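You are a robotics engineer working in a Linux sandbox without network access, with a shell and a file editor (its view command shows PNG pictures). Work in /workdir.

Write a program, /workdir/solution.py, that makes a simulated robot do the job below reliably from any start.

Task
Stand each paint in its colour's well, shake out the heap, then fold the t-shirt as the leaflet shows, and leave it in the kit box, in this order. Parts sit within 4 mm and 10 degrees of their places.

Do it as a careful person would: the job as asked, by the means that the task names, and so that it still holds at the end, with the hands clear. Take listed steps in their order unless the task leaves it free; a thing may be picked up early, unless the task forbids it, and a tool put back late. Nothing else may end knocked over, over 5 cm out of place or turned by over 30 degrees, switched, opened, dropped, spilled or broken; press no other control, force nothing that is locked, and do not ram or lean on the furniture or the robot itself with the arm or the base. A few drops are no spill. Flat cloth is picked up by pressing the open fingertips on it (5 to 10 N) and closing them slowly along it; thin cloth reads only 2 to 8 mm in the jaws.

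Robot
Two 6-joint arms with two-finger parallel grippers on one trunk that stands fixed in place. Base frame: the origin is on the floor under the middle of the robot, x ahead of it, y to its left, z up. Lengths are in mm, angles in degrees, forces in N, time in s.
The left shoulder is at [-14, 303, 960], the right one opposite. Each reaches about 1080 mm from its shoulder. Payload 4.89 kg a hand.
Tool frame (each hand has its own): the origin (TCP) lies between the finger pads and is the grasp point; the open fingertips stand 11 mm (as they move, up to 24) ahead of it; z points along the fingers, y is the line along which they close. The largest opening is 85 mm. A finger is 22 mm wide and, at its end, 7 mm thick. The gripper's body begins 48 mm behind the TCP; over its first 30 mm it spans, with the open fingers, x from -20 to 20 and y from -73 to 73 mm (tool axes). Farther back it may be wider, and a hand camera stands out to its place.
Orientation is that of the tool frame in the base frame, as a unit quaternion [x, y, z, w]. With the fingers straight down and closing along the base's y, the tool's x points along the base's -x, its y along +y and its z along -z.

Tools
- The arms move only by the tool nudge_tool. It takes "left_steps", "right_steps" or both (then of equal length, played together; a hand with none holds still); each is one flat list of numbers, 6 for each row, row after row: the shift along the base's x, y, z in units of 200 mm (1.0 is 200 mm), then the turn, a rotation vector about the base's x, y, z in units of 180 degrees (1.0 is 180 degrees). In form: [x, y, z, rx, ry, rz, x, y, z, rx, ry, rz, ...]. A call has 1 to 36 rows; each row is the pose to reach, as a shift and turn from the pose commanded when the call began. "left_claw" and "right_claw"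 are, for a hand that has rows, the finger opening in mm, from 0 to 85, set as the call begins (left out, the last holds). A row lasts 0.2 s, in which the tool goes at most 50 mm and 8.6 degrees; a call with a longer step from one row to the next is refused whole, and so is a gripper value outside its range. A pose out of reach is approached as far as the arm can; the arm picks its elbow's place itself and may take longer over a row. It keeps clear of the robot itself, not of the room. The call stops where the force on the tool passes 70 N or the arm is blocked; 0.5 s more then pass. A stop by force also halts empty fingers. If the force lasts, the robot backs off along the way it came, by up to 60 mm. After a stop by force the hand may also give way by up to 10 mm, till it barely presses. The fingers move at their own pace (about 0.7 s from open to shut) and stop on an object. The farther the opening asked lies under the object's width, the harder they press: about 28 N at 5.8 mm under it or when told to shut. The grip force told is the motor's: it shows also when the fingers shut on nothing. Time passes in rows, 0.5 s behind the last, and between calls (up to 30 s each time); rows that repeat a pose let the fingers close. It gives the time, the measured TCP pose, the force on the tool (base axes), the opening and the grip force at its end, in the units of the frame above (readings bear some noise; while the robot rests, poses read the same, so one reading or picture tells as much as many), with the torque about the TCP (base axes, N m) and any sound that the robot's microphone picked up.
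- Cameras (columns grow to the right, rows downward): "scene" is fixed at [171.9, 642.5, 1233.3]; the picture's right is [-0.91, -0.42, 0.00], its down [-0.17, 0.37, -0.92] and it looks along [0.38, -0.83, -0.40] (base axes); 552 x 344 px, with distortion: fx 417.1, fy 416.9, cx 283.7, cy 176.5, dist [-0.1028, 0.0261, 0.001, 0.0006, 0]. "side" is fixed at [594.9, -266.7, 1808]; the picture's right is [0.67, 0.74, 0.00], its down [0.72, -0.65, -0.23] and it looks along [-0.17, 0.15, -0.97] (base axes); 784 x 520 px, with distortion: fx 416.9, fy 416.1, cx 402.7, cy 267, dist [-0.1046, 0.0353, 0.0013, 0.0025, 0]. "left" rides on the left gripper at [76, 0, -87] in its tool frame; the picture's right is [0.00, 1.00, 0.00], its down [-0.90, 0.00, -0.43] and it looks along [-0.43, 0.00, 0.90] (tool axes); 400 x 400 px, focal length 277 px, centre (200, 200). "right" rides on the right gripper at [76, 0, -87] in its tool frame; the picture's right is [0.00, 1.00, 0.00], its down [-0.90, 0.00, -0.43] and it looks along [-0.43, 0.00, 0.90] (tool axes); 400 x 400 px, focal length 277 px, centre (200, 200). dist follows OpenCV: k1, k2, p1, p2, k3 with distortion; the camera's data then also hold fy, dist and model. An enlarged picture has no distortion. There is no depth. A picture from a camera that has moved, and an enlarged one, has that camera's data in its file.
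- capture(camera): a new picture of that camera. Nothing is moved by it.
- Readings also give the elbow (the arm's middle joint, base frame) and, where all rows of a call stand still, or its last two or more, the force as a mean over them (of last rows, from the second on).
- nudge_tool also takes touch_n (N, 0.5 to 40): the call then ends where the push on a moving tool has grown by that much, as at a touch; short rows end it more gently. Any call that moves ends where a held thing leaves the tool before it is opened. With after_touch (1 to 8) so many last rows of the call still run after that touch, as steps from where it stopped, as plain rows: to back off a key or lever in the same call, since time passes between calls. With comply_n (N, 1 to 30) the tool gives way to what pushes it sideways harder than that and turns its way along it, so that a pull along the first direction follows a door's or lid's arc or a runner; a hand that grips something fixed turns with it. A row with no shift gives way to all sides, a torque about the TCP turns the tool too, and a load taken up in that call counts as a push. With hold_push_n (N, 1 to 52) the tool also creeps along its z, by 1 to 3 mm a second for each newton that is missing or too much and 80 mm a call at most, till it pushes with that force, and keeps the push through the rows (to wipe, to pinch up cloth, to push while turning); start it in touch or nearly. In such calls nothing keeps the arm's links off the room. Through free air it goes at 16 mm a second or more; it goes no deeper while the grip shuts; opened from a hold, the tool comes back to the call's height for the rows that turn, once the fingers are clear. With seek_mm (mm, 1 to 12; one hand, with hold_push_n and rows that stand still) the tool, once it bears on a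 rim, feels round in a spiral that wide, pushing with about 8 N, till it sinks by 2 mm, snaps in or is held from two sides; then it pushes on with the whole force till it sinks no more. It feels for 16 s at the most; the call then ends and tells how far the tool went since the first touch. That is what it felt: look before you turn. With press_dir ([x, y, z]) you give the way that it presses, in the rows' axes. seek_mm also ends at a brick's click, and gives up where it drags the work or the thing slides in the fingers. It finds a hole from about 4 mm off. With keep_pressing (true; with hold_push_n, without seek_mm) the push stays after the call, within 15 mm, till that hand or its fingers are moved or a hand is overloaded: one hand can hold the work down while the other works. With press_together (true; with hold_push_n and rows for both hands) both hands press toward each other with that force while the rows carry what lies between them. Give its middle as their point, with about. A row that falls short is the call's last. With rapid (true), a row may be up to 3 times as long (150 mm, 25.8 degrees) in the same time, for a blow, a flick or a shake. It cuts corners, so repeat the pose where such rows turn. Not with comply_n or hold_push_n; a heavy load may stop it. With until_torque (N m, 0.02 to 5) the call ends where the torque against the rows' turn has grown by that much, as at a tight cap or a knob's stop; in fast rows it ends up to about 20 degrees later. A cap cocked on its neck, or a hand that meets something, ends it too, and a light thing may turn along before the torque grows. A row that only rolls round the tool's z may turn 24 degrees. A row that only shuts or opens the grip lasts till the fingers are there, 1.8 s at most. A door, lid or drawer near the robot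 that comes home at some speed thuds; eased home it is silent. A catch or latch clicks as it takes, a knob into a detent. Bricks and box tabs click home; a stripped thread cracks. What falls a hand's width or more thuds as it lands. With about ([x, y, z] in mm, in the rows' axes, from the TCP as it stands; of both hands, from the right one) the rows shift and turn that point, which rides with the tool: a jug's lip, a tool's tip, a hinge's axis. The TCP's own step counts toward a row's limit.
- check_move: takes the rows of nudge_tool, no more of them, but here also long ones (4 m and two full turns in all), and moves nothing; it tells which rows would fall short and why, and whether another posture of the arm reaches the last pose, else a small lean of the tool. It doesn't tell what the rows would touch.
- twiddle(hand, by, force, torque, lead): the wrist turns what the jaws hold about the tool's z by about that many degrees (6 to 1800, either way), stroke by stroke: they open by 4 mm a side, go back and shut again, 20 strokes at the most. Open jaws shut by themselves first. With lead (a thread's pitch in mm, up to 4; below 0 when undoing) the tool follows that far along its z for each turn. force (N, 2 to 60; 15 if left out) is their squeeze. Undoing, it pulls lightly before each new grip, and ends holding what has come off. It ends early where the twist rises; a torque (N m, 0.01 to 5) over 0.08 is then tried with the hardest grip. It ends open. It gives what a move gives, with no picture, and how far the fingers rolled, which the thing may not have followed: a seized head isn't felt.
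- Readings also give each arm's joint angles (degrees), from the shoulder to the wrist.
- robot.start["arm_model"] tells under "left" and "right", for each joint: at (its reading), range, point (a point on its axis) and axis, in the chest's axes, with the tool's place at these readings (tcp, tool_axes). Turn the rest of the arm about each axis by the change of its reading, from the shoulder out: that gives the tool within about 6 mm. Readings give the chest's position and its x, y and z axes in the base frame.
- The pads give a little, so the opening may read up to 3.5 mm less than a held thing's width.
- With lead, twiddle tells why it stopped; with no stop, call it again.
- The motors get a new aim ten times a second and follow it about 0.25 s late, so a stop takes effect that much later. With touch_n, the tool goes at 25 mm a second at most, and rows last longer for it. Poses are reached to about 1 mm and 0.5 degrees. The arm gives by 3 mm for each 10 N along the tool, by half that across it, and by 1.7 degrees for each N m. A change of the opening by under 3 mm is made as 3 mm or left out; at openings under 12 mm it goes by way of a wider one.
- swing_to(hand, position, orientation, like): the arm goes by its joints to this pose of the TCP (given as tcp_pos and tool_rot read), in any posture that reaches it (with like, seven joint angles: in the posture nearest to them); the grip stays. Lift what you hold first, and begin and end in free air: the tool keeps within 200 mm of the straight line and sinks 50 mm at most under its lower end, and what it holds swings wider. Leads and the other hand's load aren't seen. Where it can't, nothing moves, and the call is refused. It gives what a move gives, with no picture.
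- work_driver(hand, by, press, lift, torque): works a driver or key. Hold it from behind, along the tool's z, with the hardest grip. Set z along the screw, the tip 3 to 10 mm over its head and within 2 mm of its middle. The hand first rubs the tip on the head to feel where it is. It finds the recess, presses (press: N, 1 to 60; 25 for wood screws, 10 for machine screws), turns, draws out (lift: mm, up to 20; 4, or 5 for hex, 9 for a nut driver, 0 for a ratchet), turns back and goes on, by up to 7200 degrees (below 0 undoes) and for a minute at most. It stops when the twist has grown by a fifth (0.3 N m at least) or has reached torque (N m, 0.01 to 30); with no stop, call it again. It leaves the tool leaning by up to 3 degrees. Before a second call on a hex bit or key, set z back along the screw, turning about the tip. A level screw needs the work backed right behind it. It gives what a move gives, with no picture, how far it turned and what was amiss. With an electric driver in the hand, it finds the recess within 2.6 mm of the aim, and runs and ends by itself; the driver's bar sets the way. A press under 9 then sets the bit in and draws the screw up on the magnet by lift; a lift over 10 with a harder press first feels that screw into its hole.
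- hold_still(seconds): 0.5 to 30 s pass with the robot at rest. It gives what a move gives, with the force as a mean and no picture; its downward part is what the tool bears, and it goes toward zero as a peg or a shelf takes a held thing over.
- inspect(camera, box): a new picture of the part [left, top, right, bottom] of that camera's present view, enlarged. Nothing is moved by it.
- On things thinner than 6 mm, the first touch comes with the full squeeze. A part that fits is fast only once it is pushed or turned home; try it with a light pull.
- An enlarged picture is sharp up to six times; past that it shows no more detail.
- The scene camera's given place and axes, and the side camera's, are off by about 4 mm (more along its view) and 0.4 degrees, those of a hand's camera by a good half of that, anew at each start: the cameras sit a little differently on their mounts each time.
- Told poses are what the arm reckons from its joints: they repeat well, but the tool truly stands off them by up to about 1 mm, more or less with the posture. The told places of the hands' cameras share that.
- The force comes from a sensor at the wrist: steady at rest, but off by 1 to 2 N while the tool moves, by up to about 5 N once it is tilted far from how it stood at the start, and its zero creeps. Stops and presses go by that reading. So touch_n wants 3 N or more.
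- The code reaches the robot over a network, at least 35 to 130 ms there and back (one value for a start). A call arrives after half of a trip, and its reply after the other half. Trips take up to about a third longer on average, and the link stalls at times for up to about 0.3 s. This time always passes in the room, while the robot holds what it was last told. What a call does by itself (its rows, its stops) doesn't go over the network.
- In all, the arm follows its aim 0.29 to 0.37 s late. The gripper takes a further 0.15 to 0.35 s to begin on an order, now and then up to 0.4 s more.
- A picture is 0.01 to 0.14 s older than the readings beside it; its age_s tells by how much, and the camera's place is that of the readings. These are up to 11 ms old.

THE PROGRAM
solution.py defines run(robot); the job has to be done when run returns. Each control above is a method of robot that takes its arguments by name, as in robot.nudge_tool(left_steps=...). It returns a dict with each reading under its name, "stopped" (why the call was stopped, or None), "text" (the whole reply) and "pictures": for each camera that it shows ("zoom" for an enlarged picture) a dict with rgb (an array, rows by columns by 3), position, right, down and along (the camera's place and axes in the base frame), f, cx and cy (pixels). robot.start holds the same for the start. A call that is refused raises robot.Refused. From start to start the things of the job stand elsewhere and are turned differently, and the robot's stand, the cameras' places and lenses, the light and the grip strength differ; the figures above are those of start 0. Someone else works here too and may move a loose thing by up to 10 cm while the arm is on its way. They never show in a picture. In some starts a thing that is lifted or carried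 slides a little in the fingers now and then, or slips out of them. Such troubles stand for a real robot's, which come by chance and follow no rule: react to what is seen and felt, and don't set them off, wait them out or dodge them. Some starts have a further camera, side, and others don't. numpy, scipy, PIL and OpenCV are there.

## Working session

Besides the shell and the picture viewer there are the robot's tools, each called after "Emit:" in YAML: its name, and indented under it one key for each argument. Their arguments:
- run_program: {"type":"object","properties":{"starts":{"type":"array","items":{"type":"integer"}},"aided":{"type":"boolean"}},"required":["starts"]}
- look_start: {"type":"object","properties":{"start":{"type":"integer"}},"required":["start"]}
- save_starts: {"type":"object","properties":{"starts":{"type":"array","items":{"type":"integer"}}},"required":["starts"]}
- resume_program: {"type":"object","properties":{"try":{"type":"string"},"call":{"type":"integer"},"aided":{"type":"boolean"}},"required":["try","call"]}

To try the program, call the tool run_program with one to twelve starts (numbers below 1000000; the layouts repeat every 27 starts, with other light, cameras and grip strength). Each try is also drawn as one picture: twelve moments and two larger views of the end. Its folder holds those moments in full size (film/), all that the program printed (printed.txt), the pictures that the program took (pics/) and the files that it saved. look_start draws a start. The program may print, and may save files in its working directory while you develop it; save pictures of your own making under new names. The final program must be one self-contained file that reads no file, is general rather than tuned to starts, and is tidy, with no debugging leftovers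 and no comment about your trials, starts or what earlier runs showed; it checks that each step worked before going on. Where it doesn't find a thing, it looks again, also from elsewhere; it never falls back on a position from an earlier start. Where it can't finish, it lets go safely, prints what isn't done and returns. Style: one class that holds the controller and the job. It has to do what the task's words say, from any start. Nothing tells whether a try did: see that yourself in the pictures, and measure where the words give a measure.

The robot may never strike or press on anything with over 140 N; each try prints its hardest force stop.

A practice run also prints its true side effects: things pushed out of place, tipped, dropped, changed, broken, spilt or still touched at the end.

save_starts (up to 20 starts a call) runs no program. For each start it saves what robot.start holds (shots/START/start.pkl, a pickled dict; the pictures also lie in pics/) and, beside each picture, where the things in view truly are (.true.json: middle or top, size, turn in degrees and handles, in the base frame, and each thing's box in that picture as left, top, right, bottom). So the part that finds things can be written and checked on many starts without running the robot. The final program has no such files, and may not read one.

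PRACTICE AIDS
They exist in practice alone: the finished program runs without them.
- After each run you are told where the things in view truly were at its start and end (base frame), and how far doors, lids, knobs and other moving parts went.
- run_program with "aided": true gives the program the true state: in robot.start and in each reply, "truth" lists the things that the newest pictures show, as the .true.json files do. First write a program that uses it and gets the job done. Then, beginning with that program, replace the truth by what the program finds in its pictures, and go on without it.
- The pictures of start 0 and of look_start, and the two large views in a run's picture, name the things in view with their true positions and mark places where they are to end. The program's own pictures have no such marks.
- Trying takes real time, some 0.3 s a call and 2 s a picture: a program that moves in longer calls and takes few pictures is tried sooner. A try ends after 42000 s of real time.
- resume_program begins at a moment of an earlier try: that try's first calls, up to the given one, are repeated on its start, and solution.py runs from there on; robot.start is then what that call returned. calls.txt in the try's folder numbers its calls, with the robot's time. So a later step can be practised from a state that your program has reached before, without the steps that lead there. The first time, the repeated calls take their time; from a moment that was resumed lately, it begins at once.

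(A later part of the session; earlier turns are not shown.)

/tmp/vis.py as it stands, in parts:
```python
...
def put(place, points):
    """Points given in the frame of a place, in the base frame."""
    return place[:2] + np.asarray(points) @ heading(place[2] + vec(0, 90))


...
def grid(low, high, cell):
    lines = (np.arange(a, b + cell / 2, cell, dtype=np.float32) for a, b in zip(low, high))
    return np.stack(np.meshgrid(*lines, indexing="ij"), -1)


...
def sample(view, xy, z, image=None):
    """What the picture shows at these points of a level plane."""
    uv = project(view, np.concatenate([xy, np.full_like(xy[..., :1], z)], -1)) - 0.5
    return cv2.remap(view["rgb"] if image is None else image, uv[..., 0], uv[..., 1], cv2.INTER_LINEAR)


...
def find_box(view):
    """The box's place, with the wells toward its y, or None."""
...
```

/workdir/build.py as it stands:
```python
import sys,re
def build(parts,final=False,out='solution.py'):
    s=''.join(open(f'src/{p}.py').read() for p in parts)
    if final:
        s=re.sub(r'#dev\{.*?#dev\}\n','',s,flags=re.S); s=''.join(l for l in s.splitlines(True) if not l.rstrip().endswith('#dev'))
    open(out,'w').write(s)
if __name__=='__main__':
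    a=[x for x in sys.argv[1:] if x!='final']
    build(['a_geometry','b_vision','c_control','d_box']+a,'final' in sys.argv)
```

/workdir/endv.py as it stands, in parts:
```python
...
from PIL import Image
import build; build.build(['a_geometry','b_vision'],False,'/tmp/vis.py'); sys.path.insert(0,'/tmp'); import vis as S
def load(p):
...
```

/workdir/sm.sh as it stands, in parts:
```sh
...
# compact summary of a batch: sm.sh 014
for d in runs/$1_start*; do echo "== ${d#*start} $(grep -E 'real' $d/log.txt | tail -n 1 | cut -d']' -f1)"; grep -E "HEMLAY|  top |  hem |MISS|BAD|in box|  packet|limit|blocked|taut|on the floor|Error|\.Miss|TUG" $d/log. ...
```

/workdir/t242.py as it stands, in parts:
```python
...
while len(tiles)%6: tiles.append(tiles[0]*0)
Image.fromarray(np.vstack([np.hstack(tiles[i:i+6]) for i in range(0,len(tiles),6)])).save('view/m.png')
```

Emit:
run_program:
  starts: [1030,1031,1033,1036,1039,1041,1043,1046,1048,1050]
  aided: true

```text
start 1030: the program ran to its end; ended at 310 s after 181 calls; force stops 0; side effects: none; picture: runs/024_start1030/film.png
truly, at the start (base frame, mm): kit box middle [452.0, 8.0, 757.0], turned -67.0 degrees; red fabric paint middle [466.0, -58.0, 766.0], turned -67.0 degrees; orange fabric paint middle [349.0, 36.0, 766.0], turned -67.0 degrees; green fabric paint middle [443.0, 4.0, 766.0], turned -67.0 degrees; blue fabric paint middle [397.0, -89.0, 766.0], turned -67.0 degrees; purple fabric paint middle [421.0, 64.0, 766.0], turned -67.0 degrees; black fabric paint middle [370.0, -29.0, 766.0], turned -67.0 degrees; kit box inside top [429.0, -2.0, 745.0], turned -67.0 degrees; yellow t-shirt middle [827.0, -31.0, 772.0], its own corners (two of the hem, then the upper outer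 ends) [[749.0, -47.0, 741.0], [819.0, -28.0, 741.0], [890.0, -121.0, 741.0], [761.0, 37.0, 741.0]], the middle of its top edge [913.0, -41.0, 745.0], 21% lying open; stamping kit leaflet middle [793.0, 372.0, 873.0], turned -90.0 degrees
truly, at the end (base frame, mm): kit box middle [449.0, 12.0, 757.0], turned -68.0 degrees; red fabric paint middle [543.0, 159.0, 766.0], turned -68.0 degrees; orange fabric paint middle [557.0, 121.0, 766.0], turned -69.0 degrees; green fabric paint middle [573.0, 83.0, 766.0], turned -69.0 degrees; blue fabric paint middle [588.0, 45.0, 766.0], turned -60.0 degrees; purple fabric paint middle [603.0, 7.0, 766.0], turned -173.0 degrees; black fabric paint middle [618.0, -32.0, 766.0], turned -56.0 degrees; kit box inside top [426.0, 3.0, 745.0], turned -68.0 degrees; yellow t-shirt middle [827.0, -31.0, 772.0], its own corners (two of the hem, then the upper outer ends) [[749.0, -47.0, 741.0], [819.0, -28.0, 741.0], [890.0, -121.0, 741.0], [761.0, 37.0, 741.0]], the middle of its top edge [913.0, -41.0, 745.0], 21% lying open

start 1031: the program ran to its end; ended at 193 s after 116 calls; force stops 0; side effects: none; picture: runs/024_start1031/film.png
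truly, at the start (base frame, mm): kit box middle [471.0, -42.0, 757.0], turned -125.0 degrees; red fabric paint middle [424.0, -89.0, 766.0], turned -125.0 degrees; orange fabric paint middle [441.0, 61.0, 766.0], turned -125.0 degrees; green fabric paint middle [463.0, -36.0, 766.0], turned -125.0 degrees; blue fabric paint middle [360.0, -47.0, 766.0], turned -125.0 degrees; purple fabric paint middle [503.0, 14.0, 766.0], turned -125.0 degrees; black fabric paint middle [397.0, 8.0, 766.0], turned -125.0 degrees; kit box inside top [451.0, -27.0, 745.0], turned -125.0 degrees; yellow t-shirt middle [857.0, -71.0, 772.0], its own corners (two of the hem, then the upper outer ends) [[787.0, -108.0, 741.0], [849.0, -71.0, 741.0], [943.0, -140.0, 741.0], [775.0, -24.0, 741.0]], the middle of its top edge [942.0, -57.0, 745.0], 21% lying open; stamping kit leaflet middle [821.0, 255.0, 873.0], turned -87.0 degrees
truly, at the end (base frame, mm): kit box middle [471.0, -42.0, 757.0], turned -125.0 degrees; red fabric paint middle [645.0, -40.0, 766.0], turned -125.0 degrees; orange fabric paint middle [622.0, -72.0, 766.0], turned -125.0 degrees; green fabric paint middle [598.0, -106.0, 766.0], turned -125.0 degrees; blue fabric paint middle [575.0, -141.0, 766.0], turned -125.0 degrees; purple fabric paint middle [550.0, -174.0, 766.0], turned -141.0 degrees; black fabric paint middle [527.0, -207.0, 766.0], turned -125.0 degrees; kit box inside top [451.0, -27.0, 745.0], turned -125.0 degrees; yellow t-shirt middle [857.0, -71.0, 772.0], its own corners (two of the hem, then the upper outer ends) [[787.0, -108.0, 741.0], [849.0, -71.0, 741.0], [943.0, -140.0, 741.0], [775.0, -24.0, 741.0]], the middle of its top edge [942.0, -57.0, 745.0], 21% lying open

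start 1033: the program ran to its end; ended at 431 s after 295 calls; force stops 0; side effects: none; picture: runs/024_start1033/film.png
truly, at the start (base frame, mm): kit box middle [353.0, 42.0, 757.0], turned -13.0 degrees; red fabric paint middle [415.0, 15.0, 766.0], turned -13.0 degrees; orange fabric paint middle [270.0, -24.0, 766.0], turned -13.0 degrees; green fabric paint middle [351.0, 32.0, 766.0], turned -13.0 degrees; blue fabric paint middle [399.0, -59.0, 766.0], turned -13.0 degrees; purple fabric paint middle [290.0, 51.0, 766.0], turned -13.0 degrees; black fabric paint middle [334.0, -46.0, 766.0], turned -13.0 degrees; kit box inside top [347.0, 18.0, 745.0], turned -13.0 degrees; yellow t-shirt middle [855.0, -136.0, 772.0], its own corners (two of the hem, then the upper outer ends) [[777.0, -147.0, 741.0], [848.0, -133.0, 741.0], [912.0, -231.0, 741.0], [795.0, -64.0, 741.0]], the middle of its top edge [941.0, -153.0, 745.0], 21% lying open; stamping kit leaflet middle [754.0, 343.0, 873.0], turned -105.0 degrees
truly, at the end (base frame, mm): kit box middle [353.0, 42.0, 757.0], turned -13.0 degrees; red fabric paint middle [286.0, 203.0, 766.0], turned -13.0 degrees; orange fabric paint middle [325.0, 193.0, 766.0], turned -77.0 degrees; green fabric paint middle [365.0, 184.0, 766.0], turned 98.0 degrees; blue fabric paint middle [405.0, 174.0, 766.0], turned -142.0 degrees; purple fabric paint middle [445.0, 165.0, 766.0], turned -109.0 degrees; black fabric paint middle [486.0, 156.0, 766.0], turned -13.0 degrees; kit box inside top [347.0, 17.0, 745.0], turned -13.0 degrees; yellow t-shirt middle [855.0, -136.0, 772.0], its own corners (two of the hem, then the upper outer ends) [[777.0, -147.0, 741.0], [848.0, -133.0, 741.0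], [912.0, -231.0, 741.0], [795.0, -64.0, 741.0]], the middle of its top edge [941.0, -153.0, 745.0], 21% lying open

start 1036: the program ran to its end; ended at 229 s after 159 calls; force stops 0; side effects: none; picture: runs/024_start1036/film.png
truly, at the start (base frame, mm): kit box middle [384.0, 23.0, 757.0], turned -162.0 degrees; red fabric paint middle [317.0, 15.0, 766.0], turned -162.0 degrees; orange fabric paint middle [421.0, 123.0, 766.0], turned -162.0 degrees; green fabric paint middle [381.0, 33.0, 766.0], turned -162.0 degrees; blue fabric paint middle [292.0, 87.0, 766.0], turned -162.0 degrees; purple fabric paint middle [443.0, 48.0, 766.0], turned -162.0 degrees; black fabric paint middle [354.0, 108.0, 766.0], turned -162.0 degrees; kit box inside top [376.0, 47.0, 745.0], turned -162.0 degrees; yellow t-shirt middle [839.0, -71.0, 772.0], its own corners (two of the hem, then the upper outer ends) [[762.0, -89.0, 741.0], [832.0, -69.0, 741.0], [904.0, -161.0, 741.0], [773.0, -4.0, 741.0]], the middle of its top edge [926.0, -80.0, 745.0], 21% lying open; stamping kit leaflet middle [764.0, 310.0, 873.0], turned -105.0 degrees
truly, at the end (base frame, mm): kit box middle [385.0, 22.0, 757.0], turned -163.0 degrees; red fabric paint middle [525.0, -82.0, 766.0], turned -170.0 degrees; orange fabric paint middle [486.0, -94.0, 766.0], turned -163.0 degrees; green fabric paint middle [446.0, -106.0, 766.0], turned -163.0 degrees; blue fabric paint middle [408.0, -119.0, 766.0], turned -162.0 degrees; purple fabric paint middle [360.0, -109.0, 782.0], turned -163.0 degrees; black fabric paint middle [329.0, -143.0, 766.0], turned -162.0 degrees; kit box inside top [377.0, 46.0, 745.0], turned -163.0 degrees; yellow t-shirt middle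 [839.0, -71.0, 772.0], its own corners (two of the hem, then the upper outer ends) [[762.0, -89.0, 741.0], [832.0, -69.0, 741.0], [904.0, -161.0, 741.0], [773.0, -4.0, 741.0]], the middle of its top edge [926.0, -80.0, 745.0], 21% lying open
Not done: paints (not all paints stand in their wells).

start 1039: the program ran to its end; ended at 430 s after 291 calls; force stops 0; side effects: none; picture: runs/024_start1039/film.png
truly, at the start (base frame, mm): kit box middle [469.0, 41.0, 757.0], turned -84.0 degrees; red fabric paint middle [464.0, -26.0, 766.0], turned -84.0 degrees; orange fabric paint middle [379.0, 98.0, 766.0], turned -84.0 degrees; green fabric paint middle [459.0, 40.0, 766.0], turned -84.0 degrees; blue fabric paint middle [388.0, -36.0, 766.0], turned -84.0 degrees; purple fabric paint middle [457.0, 104.0, 766.0], turned -84.0 degrees; black fabric paint middle [380.0, 30.0, 766.0], turned -84.0 degrees; kit box inside top [444.0, 38.0, 745.0], turned -84.0 degrees; yellow t-shirt middle [832.0, -72.0, 772.0], its own corners (two of the hem, then the upper outer ends) [[753.0, -80.0, 741.0], [825.0, -68.0, 741.0], [886.0, -168.0, 741.0], [773.0, 2.0, 741.0]], the middle of its top edge [916.0, -90.0, 745.0], 21% lying open; stamping kit leaflet middle [806.0, 245.0, 873.0], turned -88.0 degrees
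truly, at the end (base frame, mm): kit box middle [466.0, 40.0, 757.0], turned -84.0 degrees; red fabric paint middle [596.0, 155.0, 766.0], turned -77.0 degrees; orange fabric paint middle [601.0, 115.0, 766.0], turned -85.0 degrees; green fabric paint middle [604.0, 73.0, 766.0], turned -129.0 degrees; blue fabric paint middle [608.0, 33.0, 766.0], turned -82.0 degrees; purple fabric paint middle [612.0, -8.0, 766.0], turned 138.0 degrees; black fabric paint middle [611.0, -54.0, 774.0], turned -78.0 degrees; kit box inside top [441.0, 37.0, 745.0], turned -84.0 degrees; yellow t-shirt middle [832.0, -72.0, 772.0], its own corners (two of the hem, then the upper outer ends) [[753.0, -80.0, 741.0], [825.0, -68.0, 741.0], [886.0, -168.0, 741.0], [773.0, 2.0, 741.0]], the middle of its top edge [916.0, -90.0, 745.0], 21% lying open
Not done: paints (not all paints stand in their wells).

start 1041: the program ran to its end; ended at 175 s after 117 calls; force stops 0; side effects: none; picture: runs/024_start1041/film.png
truly, at the start (base frame, mm): kit box middle [490.0, -27.0, 757.0], turned 125.0 degrees; red fabric paint middle [462.0, 34.0, 766.0], turned 125.0 degrees; orange fabric paint middle [597.0, -34.0, 766.0], turned 125.0 degrees; green fabric paint middle [498.0, -21.0, 766.0], turned 125.0 degrees; blue fabric paint middle [524.0, 79.0, 766.0], turned 125.0 degrees; purple fabric paint middle [531.0, -76.0, 766.0], turned 125.0 degrees; black fabric paint middle [563.0, 26.0, 766.0], turned 125.0 degrees; kit box inside top [511.0, -13.0, 745.0], turned 125.0 degrees; yellow t-shirt middle [906.0, -166.0, 772.0], its own corners (two of the hem, then the upper outer ends) [[827.0, -157.0, 741.0], [899.0, -161.0, 741.0], [938.0, -271.0, 741.0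], [864.0, -81.0, 741.0]], the middle of its top edge [984.0, -202.0, 745.0], 20% lying open; stamping kit leaflet middle [837.0, 171.0, 873.0], turned -90.0 degrees
truly, at the end (base frame, mm): kit box middle [492.0, -25.0, 757.0], turned 125.0 degrees; red fabric paint middle [435.0, -189.0, 766.0], turned 125.0 degrees; orange fabric paint middle [412.0, -156.0, 766.0], turned 116.0 degrees; green fabric paint middle [398.0, -115.0, 782.0], turned 125.0 degrees; blue fabric paint middle [363.0, -88.0, 766.0], turned 125.0 degrees; purple fabric paint middle [341.0, -54.0, 766.0], turned 126.0 degrees; black fabric paint middle [318.0, -20.0, 766.0], turned 124.0 degrees; kit box inside top [512.0, -11.0, 745.0], turned 125.0 degrees; yellow t-shirt middle [906.0, -166.0, 772.0], its own corners (two of the hem, then the upper outer ends) [[827.0, -157.0, 741.0], [899.0, -161.0, 741.0], [938.0, -271.0, 741.0], [864.0, -81.0, 741.0]], the middle of its top edge [984.0, -202.0, 745.0], 20% lying open; stamping kit leaflet middle [837.0, 171.0, 873.0], turned -90.0 degrees

start 1043: the program ran to its end; ended at 361 s after 271 calls; force stops 0; side effects: none; picture: runs/024_start1043/film.png
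truly, at the start (base frame, mm): kit box middle [543.0, 24.0, 757.0], turned 147.0 degrees; red fabric paint middle [494.0, 70.0, 766.0], turned 147.0 degrees; orange fabric paint middle [644.0, 59.0, 766.0], turned 147.0 degrees; green fabric paint middle [548.0, 32.0, 766.0], turned 147.0 degrees; blue fabric paint middle [533.0, 135.0, 766.0], turned 147.0 degrees; purple fabric paint middle [600.0, -6.0, 766.0], turned 147.0 degrees; black fabric paint middle [590.0, 101.0, 766.0], turned 147.0 degrees; kit box inside top [557.0, 45.0, 745.0], turned 147.0 degrees; yellow t-shirt middle [917.0, -102.0, 772.0], its own corners (two of the hem, then the upper outer ends) [[839.0, -114.0, 741.0], [910.0, -99.0, 741.0], [975.0, -196.0, 741.0], [856.0, -31.0, 741.0]], the middle of its top edge [1003.0, -118.0, 745.0], 21% lying open; stamping kit leaflet middle [855.0, 250.0, 873.0], turned -90.0 degrees
truly, at the end (base frame, mm): kit box middle [543.0, 24.0, 757.0], turned 147.0 degrees; red fabric paint middle [554.0, -149.0, 766.0], turned 147.0 degrees; orange fabric paint middle [519.0, -128.0, 766.0], turned 147.0 degrees; green fabric paint middle [484.0, -106.0, 766.0], turned -112.0 degrees; blue fabric paint middle [460.0, -74.0, 782.0], turned 147.0 degrees; purple fabric paint middle [415.0, -62.0, 766.0], turned 147.0 degrees; black fabric paint middle [378.0, -45.0, 776.0], turned 153.0 degrees; kit box inside top [556.0, 45.0, 745.0], turned 147.0 degrees; yellow t-shirt middle [917.0, -102.0, 772.0], its own corners (two of the hem, then the upper outer ends) [[839.0, -114.0, 741.0], [910.0, -99.0, 741.0], [975.0, -196.0, 741.0], [856.0, -31.0, 741.0]], the middle of its top edge [1003.0, -118.0, 745.0], 21% lying open; stamping kit leaflet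 middle [855.0, 250.0, 873.0], turned -90.0 degrees
Not done: paints (not all paints stand in their wells).

start 1046: the program ran to its end; ended at 507 s after 315 calls; force stops 0; side effects: none; picture: runs/024_start1046/film.png
truly, at the start (base frame, mm): kit box middle [499.0, -127.0, 757.0], turned -78.0 degrees; red fabric paint middle [502.0, -194.0, 766.0], turned -78.0 degrees; orange fabric paint middle [403.0, -80.0, 766.0], turned -78.0 degrees; green fabric paint middle [489.0, -129.0, 766.0], turned -78.0 degrees; blue fabric paint middle [428.0, -212.0, 766.0], turned -78.0 degrees; purple fabric paint middle [479.0, -66.0, 766.0], turned -78.0 degrees; black fabric paint middle [412.0, -148.0, 766.0], turned -78.0 degrees; kit box inside top [475.0, -132.0, 745.0], turned -78.0 degrees; yellow t-shirt middle [901.0, -181.0, 772.0], its own corners (two of the hem, then the upper outer ends) [[823.0, -195.0, 741.0], [894.0, -178.0, 741.0], [962.0, -273.0, 741.0], [837.0, -112.0, 741.0]], the middle of its top edge [987.0, -193.0, 745.0], 21% lying open; stamping kit leaflet middle [838.0, 217.0, 873.0], turned -97.0 degrees
truly, at the end (base frame, mm): kit box middle [509.0, -125.0, 757.0], turned -78.0 degrees; red fabric paint middle [624.0, 5.0, 766.0], turned -78.0 degrees; orange fabric paint middle [634.0, -34.0, 766.0], turned -57.0 degrees; green fabric paint middle [643.0, -75.0, 766.0], turned 21.0 degrees; blue fabric paint middle [651.0, -114.0, 766.0], turned -78.0 degrees; purple fabric paint middle [653.0, -151.0, 774.0], turned -83.0 degrees; black fabric paint middle [645.0, -196.0, 782.0], turned -77.0 degrees; kit box inside top [484.0, -130.0, 745.0], turned -78.0 degrees; yellow t-shirt middle [901.0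, -181.0, 772.0], its own corners (two of the hem, then the upper outer ends) [[823.0, -195.0, 741.0], [894.0, -178.0, 741.0], [962.0, -273.0, 741.0], [837.0, -112.0, 741.0]], the middle of its top edge [987.0, -193.0, 745.0], 21% lying open
Not done: paints (not all paints stand in their wells).

start 1048: the program ran to its end; ended at 341 s after 234 calls; force stops 0; side effects: none; picture: runs/024_start1048/film.png
truly, at the start (base frame, mm): kit box middle [586.0, 103.0, 757.0], turned -175.0 degrees; red fabric paint middle [519.0, 110.0, 766.0], turned -175.0 degrees; orange fabric paint middle [645.0, 192.0, 766.0], turned -175.0 degrees; green fabric paint middle [585.0, 113.0, 766.0], turned -175.0 degrees; blue fabric paint middle [511.0, 185.0, 766.0], turned -175.0 degrees; purple fabric paint middle [649.0, 114.0, 766.0], turned -175.0 degrees; black fabric paint middle [577.0, 193.0, 766.0], turned -175.0 degrees; kit box inside top [584.0, 128.0, 745.0], turned -175.0 degrees; yellow t-shirt middle [969.0, -122.0, 772.0], its own corners (two of the hem, then the upper outer ends) [[889.0, -121.0, 741.0], [962.0, -118.0, 741.0], [1011.0, -224.0, 741.0], [919.0, -41.0, 741.0]], the middle of its top edge [1051.0, -150.0, 745.0], 21% lying open; stamping kit leaflet middle [897.0, 206.0, 873.0], turned -94.0 degrees
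truly, at the end (base frame, mm): kit box middle [586.0, 105.0, 757.0], turned -175.0 degrees; red fabric paint middle [700.0, -27.0, 766.0], turned -59.0 degrees; orange fabric paint middle [655.0, -17.0, 782.0], turned -175.0 degrees; green fabric paint middle [618.0, -33.0, 766.0], turned -133.0 degrees; blue fabric paint middle [577.0, -37.0, 766.0], turned 176.0 degrees; purple fabric paint middle [536.0, -40.0, 766.0], turned -175.0 degrees; black fabric paint middle [495.0, -43.0, 766.0], turned -176.0 degrees; kit box inside top [584.0, 130.0, 745.0], turned -175.0 degrees; yellow t-shirt middle [969.0, -122.0, 772.0], its own corners (two of the hem, then the upper outer ends) [[889.0, -121.0, 741.0], [962.0, -118.0, 741.0], [1011.0, -224.0, 741.0], [919.0, -41.0, 741.0]], the middle of its top edge [1051.0, -150.0, 745.0], 21% lying open; stamping kit leaflet middle [897.0, 206.0, 873.0], turned -94.0 degrees
Not done: paints (not all paints stand in their wells).

start 1050: the program ran to its end; ended at 362 s after 246 calls; force stops 0; side effects: none; picture: runs/024_start1050/film.png
truly, at the start (base frame, mm): kit box middle [437.0, 66.0, 757.0], turned -58.0 degrees; red fabric paint middle [462.0, 4.0, 766.0], turned -58.0 degrees; orange fabric paint middle [331.0, 77.0, 766.0], turned -58.0 degrees; green fabric paint middle [428.0, 61.0, 766.0], turned -58.0 degrees; blue fabric paint middle [399.0, -39.0, 766.0], turned -58.0 degrees; purple fabric paint middle [398.0, 117.0, 766.0], turned -58.0 degrees; black fabric paint middle [362.0, 16.0, 766.0], turned -58.0 degrees; kit box inside top [416.0, 52.0, 745.0], turned -58.0 degrees; yellow t-shirt middle [839.0, -25.0, 772.0], its own corners (two of the hem, then the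 upper outer ends) [[760.0, -33.0, 741.0], [832.0, -21.0, 741.0], [893.0, -121.0, 741.0], [780.0, 50.0, 741.0]], the middle of its top edge [923.0, -43.0, 745.0], 21% lying open; stamping kit leaflet middle [795.0, 323.0, 873.0], turned -100.0 degrees
truly, at the end (base frame, mm): kit box middle [437.0, 66.0, 757.0], turned -58.0 degrees; red fabric paint middle [501.0, 227.0, 766.0], turned -49.0 degrees; orange fabric paint middle [523.0, 193.0, 766.0], turned -163.0 degrees; green fabric paint middle [545.0, 158.0, 766.0], turned 44.0 degrees; blue fabric paint middle [567.0, 125.0, 766.0], turned -58.0 degrees; purple fabric paint middle [589.0, 89.0, 766.0], turned -58.0 degrees; black fabric paint middle [610.0, 55.0, 766.0], turned -148.0 degrees; kit box inside top [416.0, 52.0, 745.0], turned -58.0 degrees; yellow t-shirt middle [839.0, -25.0, 772.0], its own corners (two of the hem, then the upper outer ends) [[760.0, -33.0, 741.0], [832.0, -21.0, 741.0], [893.0, -121.0, 741.0], [780.0, 50.0, 741.0]], the middle of its top edge [923.0, -43.0, 745.0], 21% lying open
```

```bash
cd /workdir; for d in runs/024_start*; do echo "== ${d#*start} drops $(grep -c DROP $d/log.txt) misses $(grep MISS $d/log.txt | grep -vc scaffold) $(grep RESULT $d/log.txt) tilts: $(grep -E '  take|fallen\?' $d/log.txt | grep -oE "'tilt': [0-9]+" | cut -d' ' -f2 | grep -v '^0$' | tr '\n' ' ')"; done
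```

```text
== 1030 drops 3 misses 0 RESULT [-19.  35.  -1.] [(2, 0), (1, 0), (2, 0), (1, 0), (1, 0), (2, 0)] tilts: 90 90 39 39 32 32 90 90 
== 1031 drops 1 misses 0 RESULT [ 5. -0.  0.] [(1, 0), (1, 0), (0, 0), (2, 0), (1, 0), (1, 0)] tilts: 
== 1033 drops 4 misses 5 RESULT [ 3. -5.  0.] [(2, 0), (0, 0), (1, 0), (1, 0), (0, 0), (2, 0)] tilts: 90 90 44 44 90 90 90 90 90 90 90 90 90 90 90 90 90 90 90 90 90 90 90 90 
== 1036 drops 2 misses 22 RESULT [ 5.  1. -0.] [(1, 0), (1, 0), (0, 0), (2, 0), (23, 0), (1, 0)] tilts: 32 32 
== 1039 drops 5 misses 18 RESULT [ 1. -4. -0.] [(2, 0), (2, 0), (2, 0), (1, 0), (2, 0), (9, 36)] tilts: 42 42 40 40 36 36 36 36 36 36 36 36 36 36 36 36 36 36 36 36 36 36 
== 1041 drops 2 misses 0 RESULT [-3.  5.  0.] [(1, 0), (0, 0), (12, 0), (2, 0), (1, 0), (2, 0)] tilts: 32 32 
== 1043 drops 3 misses 21 RESULT [ 1. -3. -0.] [(2, 0), (1, 0), (1, 0), (14, 0), (2, 0), (7, 40)] tilts: 90 90 90 90 40 40 40 40 40 40 40 40 40 40 40 40 40 40 40 40 40 40 40 
== 1046 drops 4 misses 17 RESULT [9. 2. 0.] [(1, 0), (2, 0), (1, 0), (2, 0), (8, 50), (23, 0)] tilts: 57 57 90 90 51 65 52 52 90 90 52 52 90 90 90 90 
== 1048 drops 5 misses 15 RESULT [-2.  3. -0.] [(1, 0), (13, 0), (1, 0), (1, 0), (1, 0), (1, 0)] tilts: 33 33 90 90 43 90 90 90 90 
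== 1050 drops 4 misses 1 RESULT [-1.  0.  0.] [(1, 0), (1, 0), (0, 0), (2, 0), (1, 0), (2, 0)] tilts: 90 90 90 90 90 90 90 90 90 90 90 90 90 90 
```

```bash
cd /workdir; for s in 1036 1039 1041 1043 1046 1048; do echo "== $s"; grep -E "  take|gripped|MISS|fallen\?|loose|took|stopped" runs/024_start$s/log.txt | sed -e 's/^\[[0-9.]*s real [0-9]*\] //' -e 's/ L\[.*\] o\([0-9.]*\) F.* R\[.*/ o\1/' -e "s/{'centre': \(\[[^]]*\]\).*'tilt': \([0-9.-]*\).*/\1 t\2/" -e 's/box \[[^]]*\] //' -e 's/\.0\b//g' | tail -n 9 | cut -c1-110; done
```

```text
== 1036
MISS the purple paint is not to be seen o84.8
loose {'purple': None} o84.8
MISS the purple paint is not to be seen o84.8
loose {'purple': None} o84.8
MISS the purple paint is not to be seen o84.8
loose {'purple': None} o84.8
MISS the purple paint is not to be seen o84.8
loose {'purple': None} o84.8
MISS the purple paint is not to be seen o84.8
== 1039
loose {'black': [106, 97]} o58.9
  fallen? black 0.33 None [611, -54, 774] t36
MISS the black paint or its well is not where it was o58.9
loose {'black': [119, 131]} o58.9
  fallen? black 0.43 None [611, -54, 774] t36
MISS the black paint or its well is not where it was o58.9
loose {'black': [-108, -148]} o84.8
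  fallen? black 0.39 None [611, -54, 774] t36
MISS the black paint or its well is not where it was o44.8
== 1041
gripped raised False lean [75. 67.] width 44 o29.7
  stopped: stopped in row 1 (left hand): the force on the tool changed by as much as was asked; the commanded 
loose {'blue': [65, -89], 'black': [0, -92]} o84.7
  take blue [ 64. -87.] [525, 81, 766] t0
gripped raised False lean [186. 131.] width 44 o30.1
loose {'black': [0, -92]} o85
  take black [ -2. -89.] [565, 28, 766] t0
gripped raised False lean [178. 146.] width 44 o30.1
loose {} o85
== 1043
loose {'black': [105, 159]} o44.9
  fallen? black 0.4 None [378, -45, 776] t40
MISS the black paint or its well is not where it was o44.9
loose {'black': [103, 159]} o44.9
  fallen? black 0.4 None [378, -45, 776] t40
MISS the black paint or its well is not where it was o44.9
loose {'blue': None, 'black': [102, 157]} o84.8
  fallen? black 0.38 None [378, -45, 776] t40
MISS the black paint or its well is not where it was o44.9
== 1046
loose {'orange': [-8, 51], 'purple': None, 'black': [108, 97]} o85
  fallen? orange 0.39 None [560, -108, 766] t0
  take orange [-5. 51.] [560, -108, 766] t0
gripped raised False lean [-85. -34.] width 44 o30.1
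loose {'purple': None, 'black': [108, 98]} o85
MISS the black paint or its well is not where it was o44.1
loose {'purple': None, 'black': [44, 153]} o84.7
  fallen? black 0.29 None [645, -196, 782] t0
MISS the black paint or its well is not where it was o44.8
== 1048
MISS the orange paint is not to be seen o84.9
loose {'orange': None} o84.9
MISS the orange paint is not to be seen o84.9
loose {'orange': None} o84.9
MISS the orange paint is not to be seen o84.9
loose {'orange': None} o84.9
MISS the orange paint is not to be seen o84.9
loose {'orange': None} o84.9
MISS the orange paint is not to be seen o84.9
```

```bash
cd /workdir && python - <<'E'
import glob,json,numpy as np,cv2,sys
from PIL import Image
import build; build.build(['a_geometry','b_vision'],False,'/tmp/vis.py')
sys.path.insert(0,'/tmp'); import vis as S
def load(p):
    v=json.load(open(p[:-4]+'.json')); v['rgb']=np.array(Image.open(p).convert('RGB')); return v
t=[]
for s in (1036,1039,1041,1043,1046,1048):
    ps=sorted(glob.glob(f'runs/024_start{s}/pics/*left.png'),key=lambda p:int(p.split('/')[-1].split('_')[0]))
    v=load(ps[-1]); box=S.find_box(v)
    xy=S.grid((-135,85),(135,185),.45); a=S.sample(v,S.put(box,xy),S.LID).copy()
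    for w in S.WELLS: cv2.circle(a,(int((w[1]-85)/.45),int((w[0]+135)/.45)),int(10.5/.45),(255,255,0),1)
    cv2.putText(a,str(s),(4,26),0,.6,(0,0,255),1); t.append(a)
Image.fromarray(np.hstack(t)).save('view/m.png')
E
```

```text
(no output)
```

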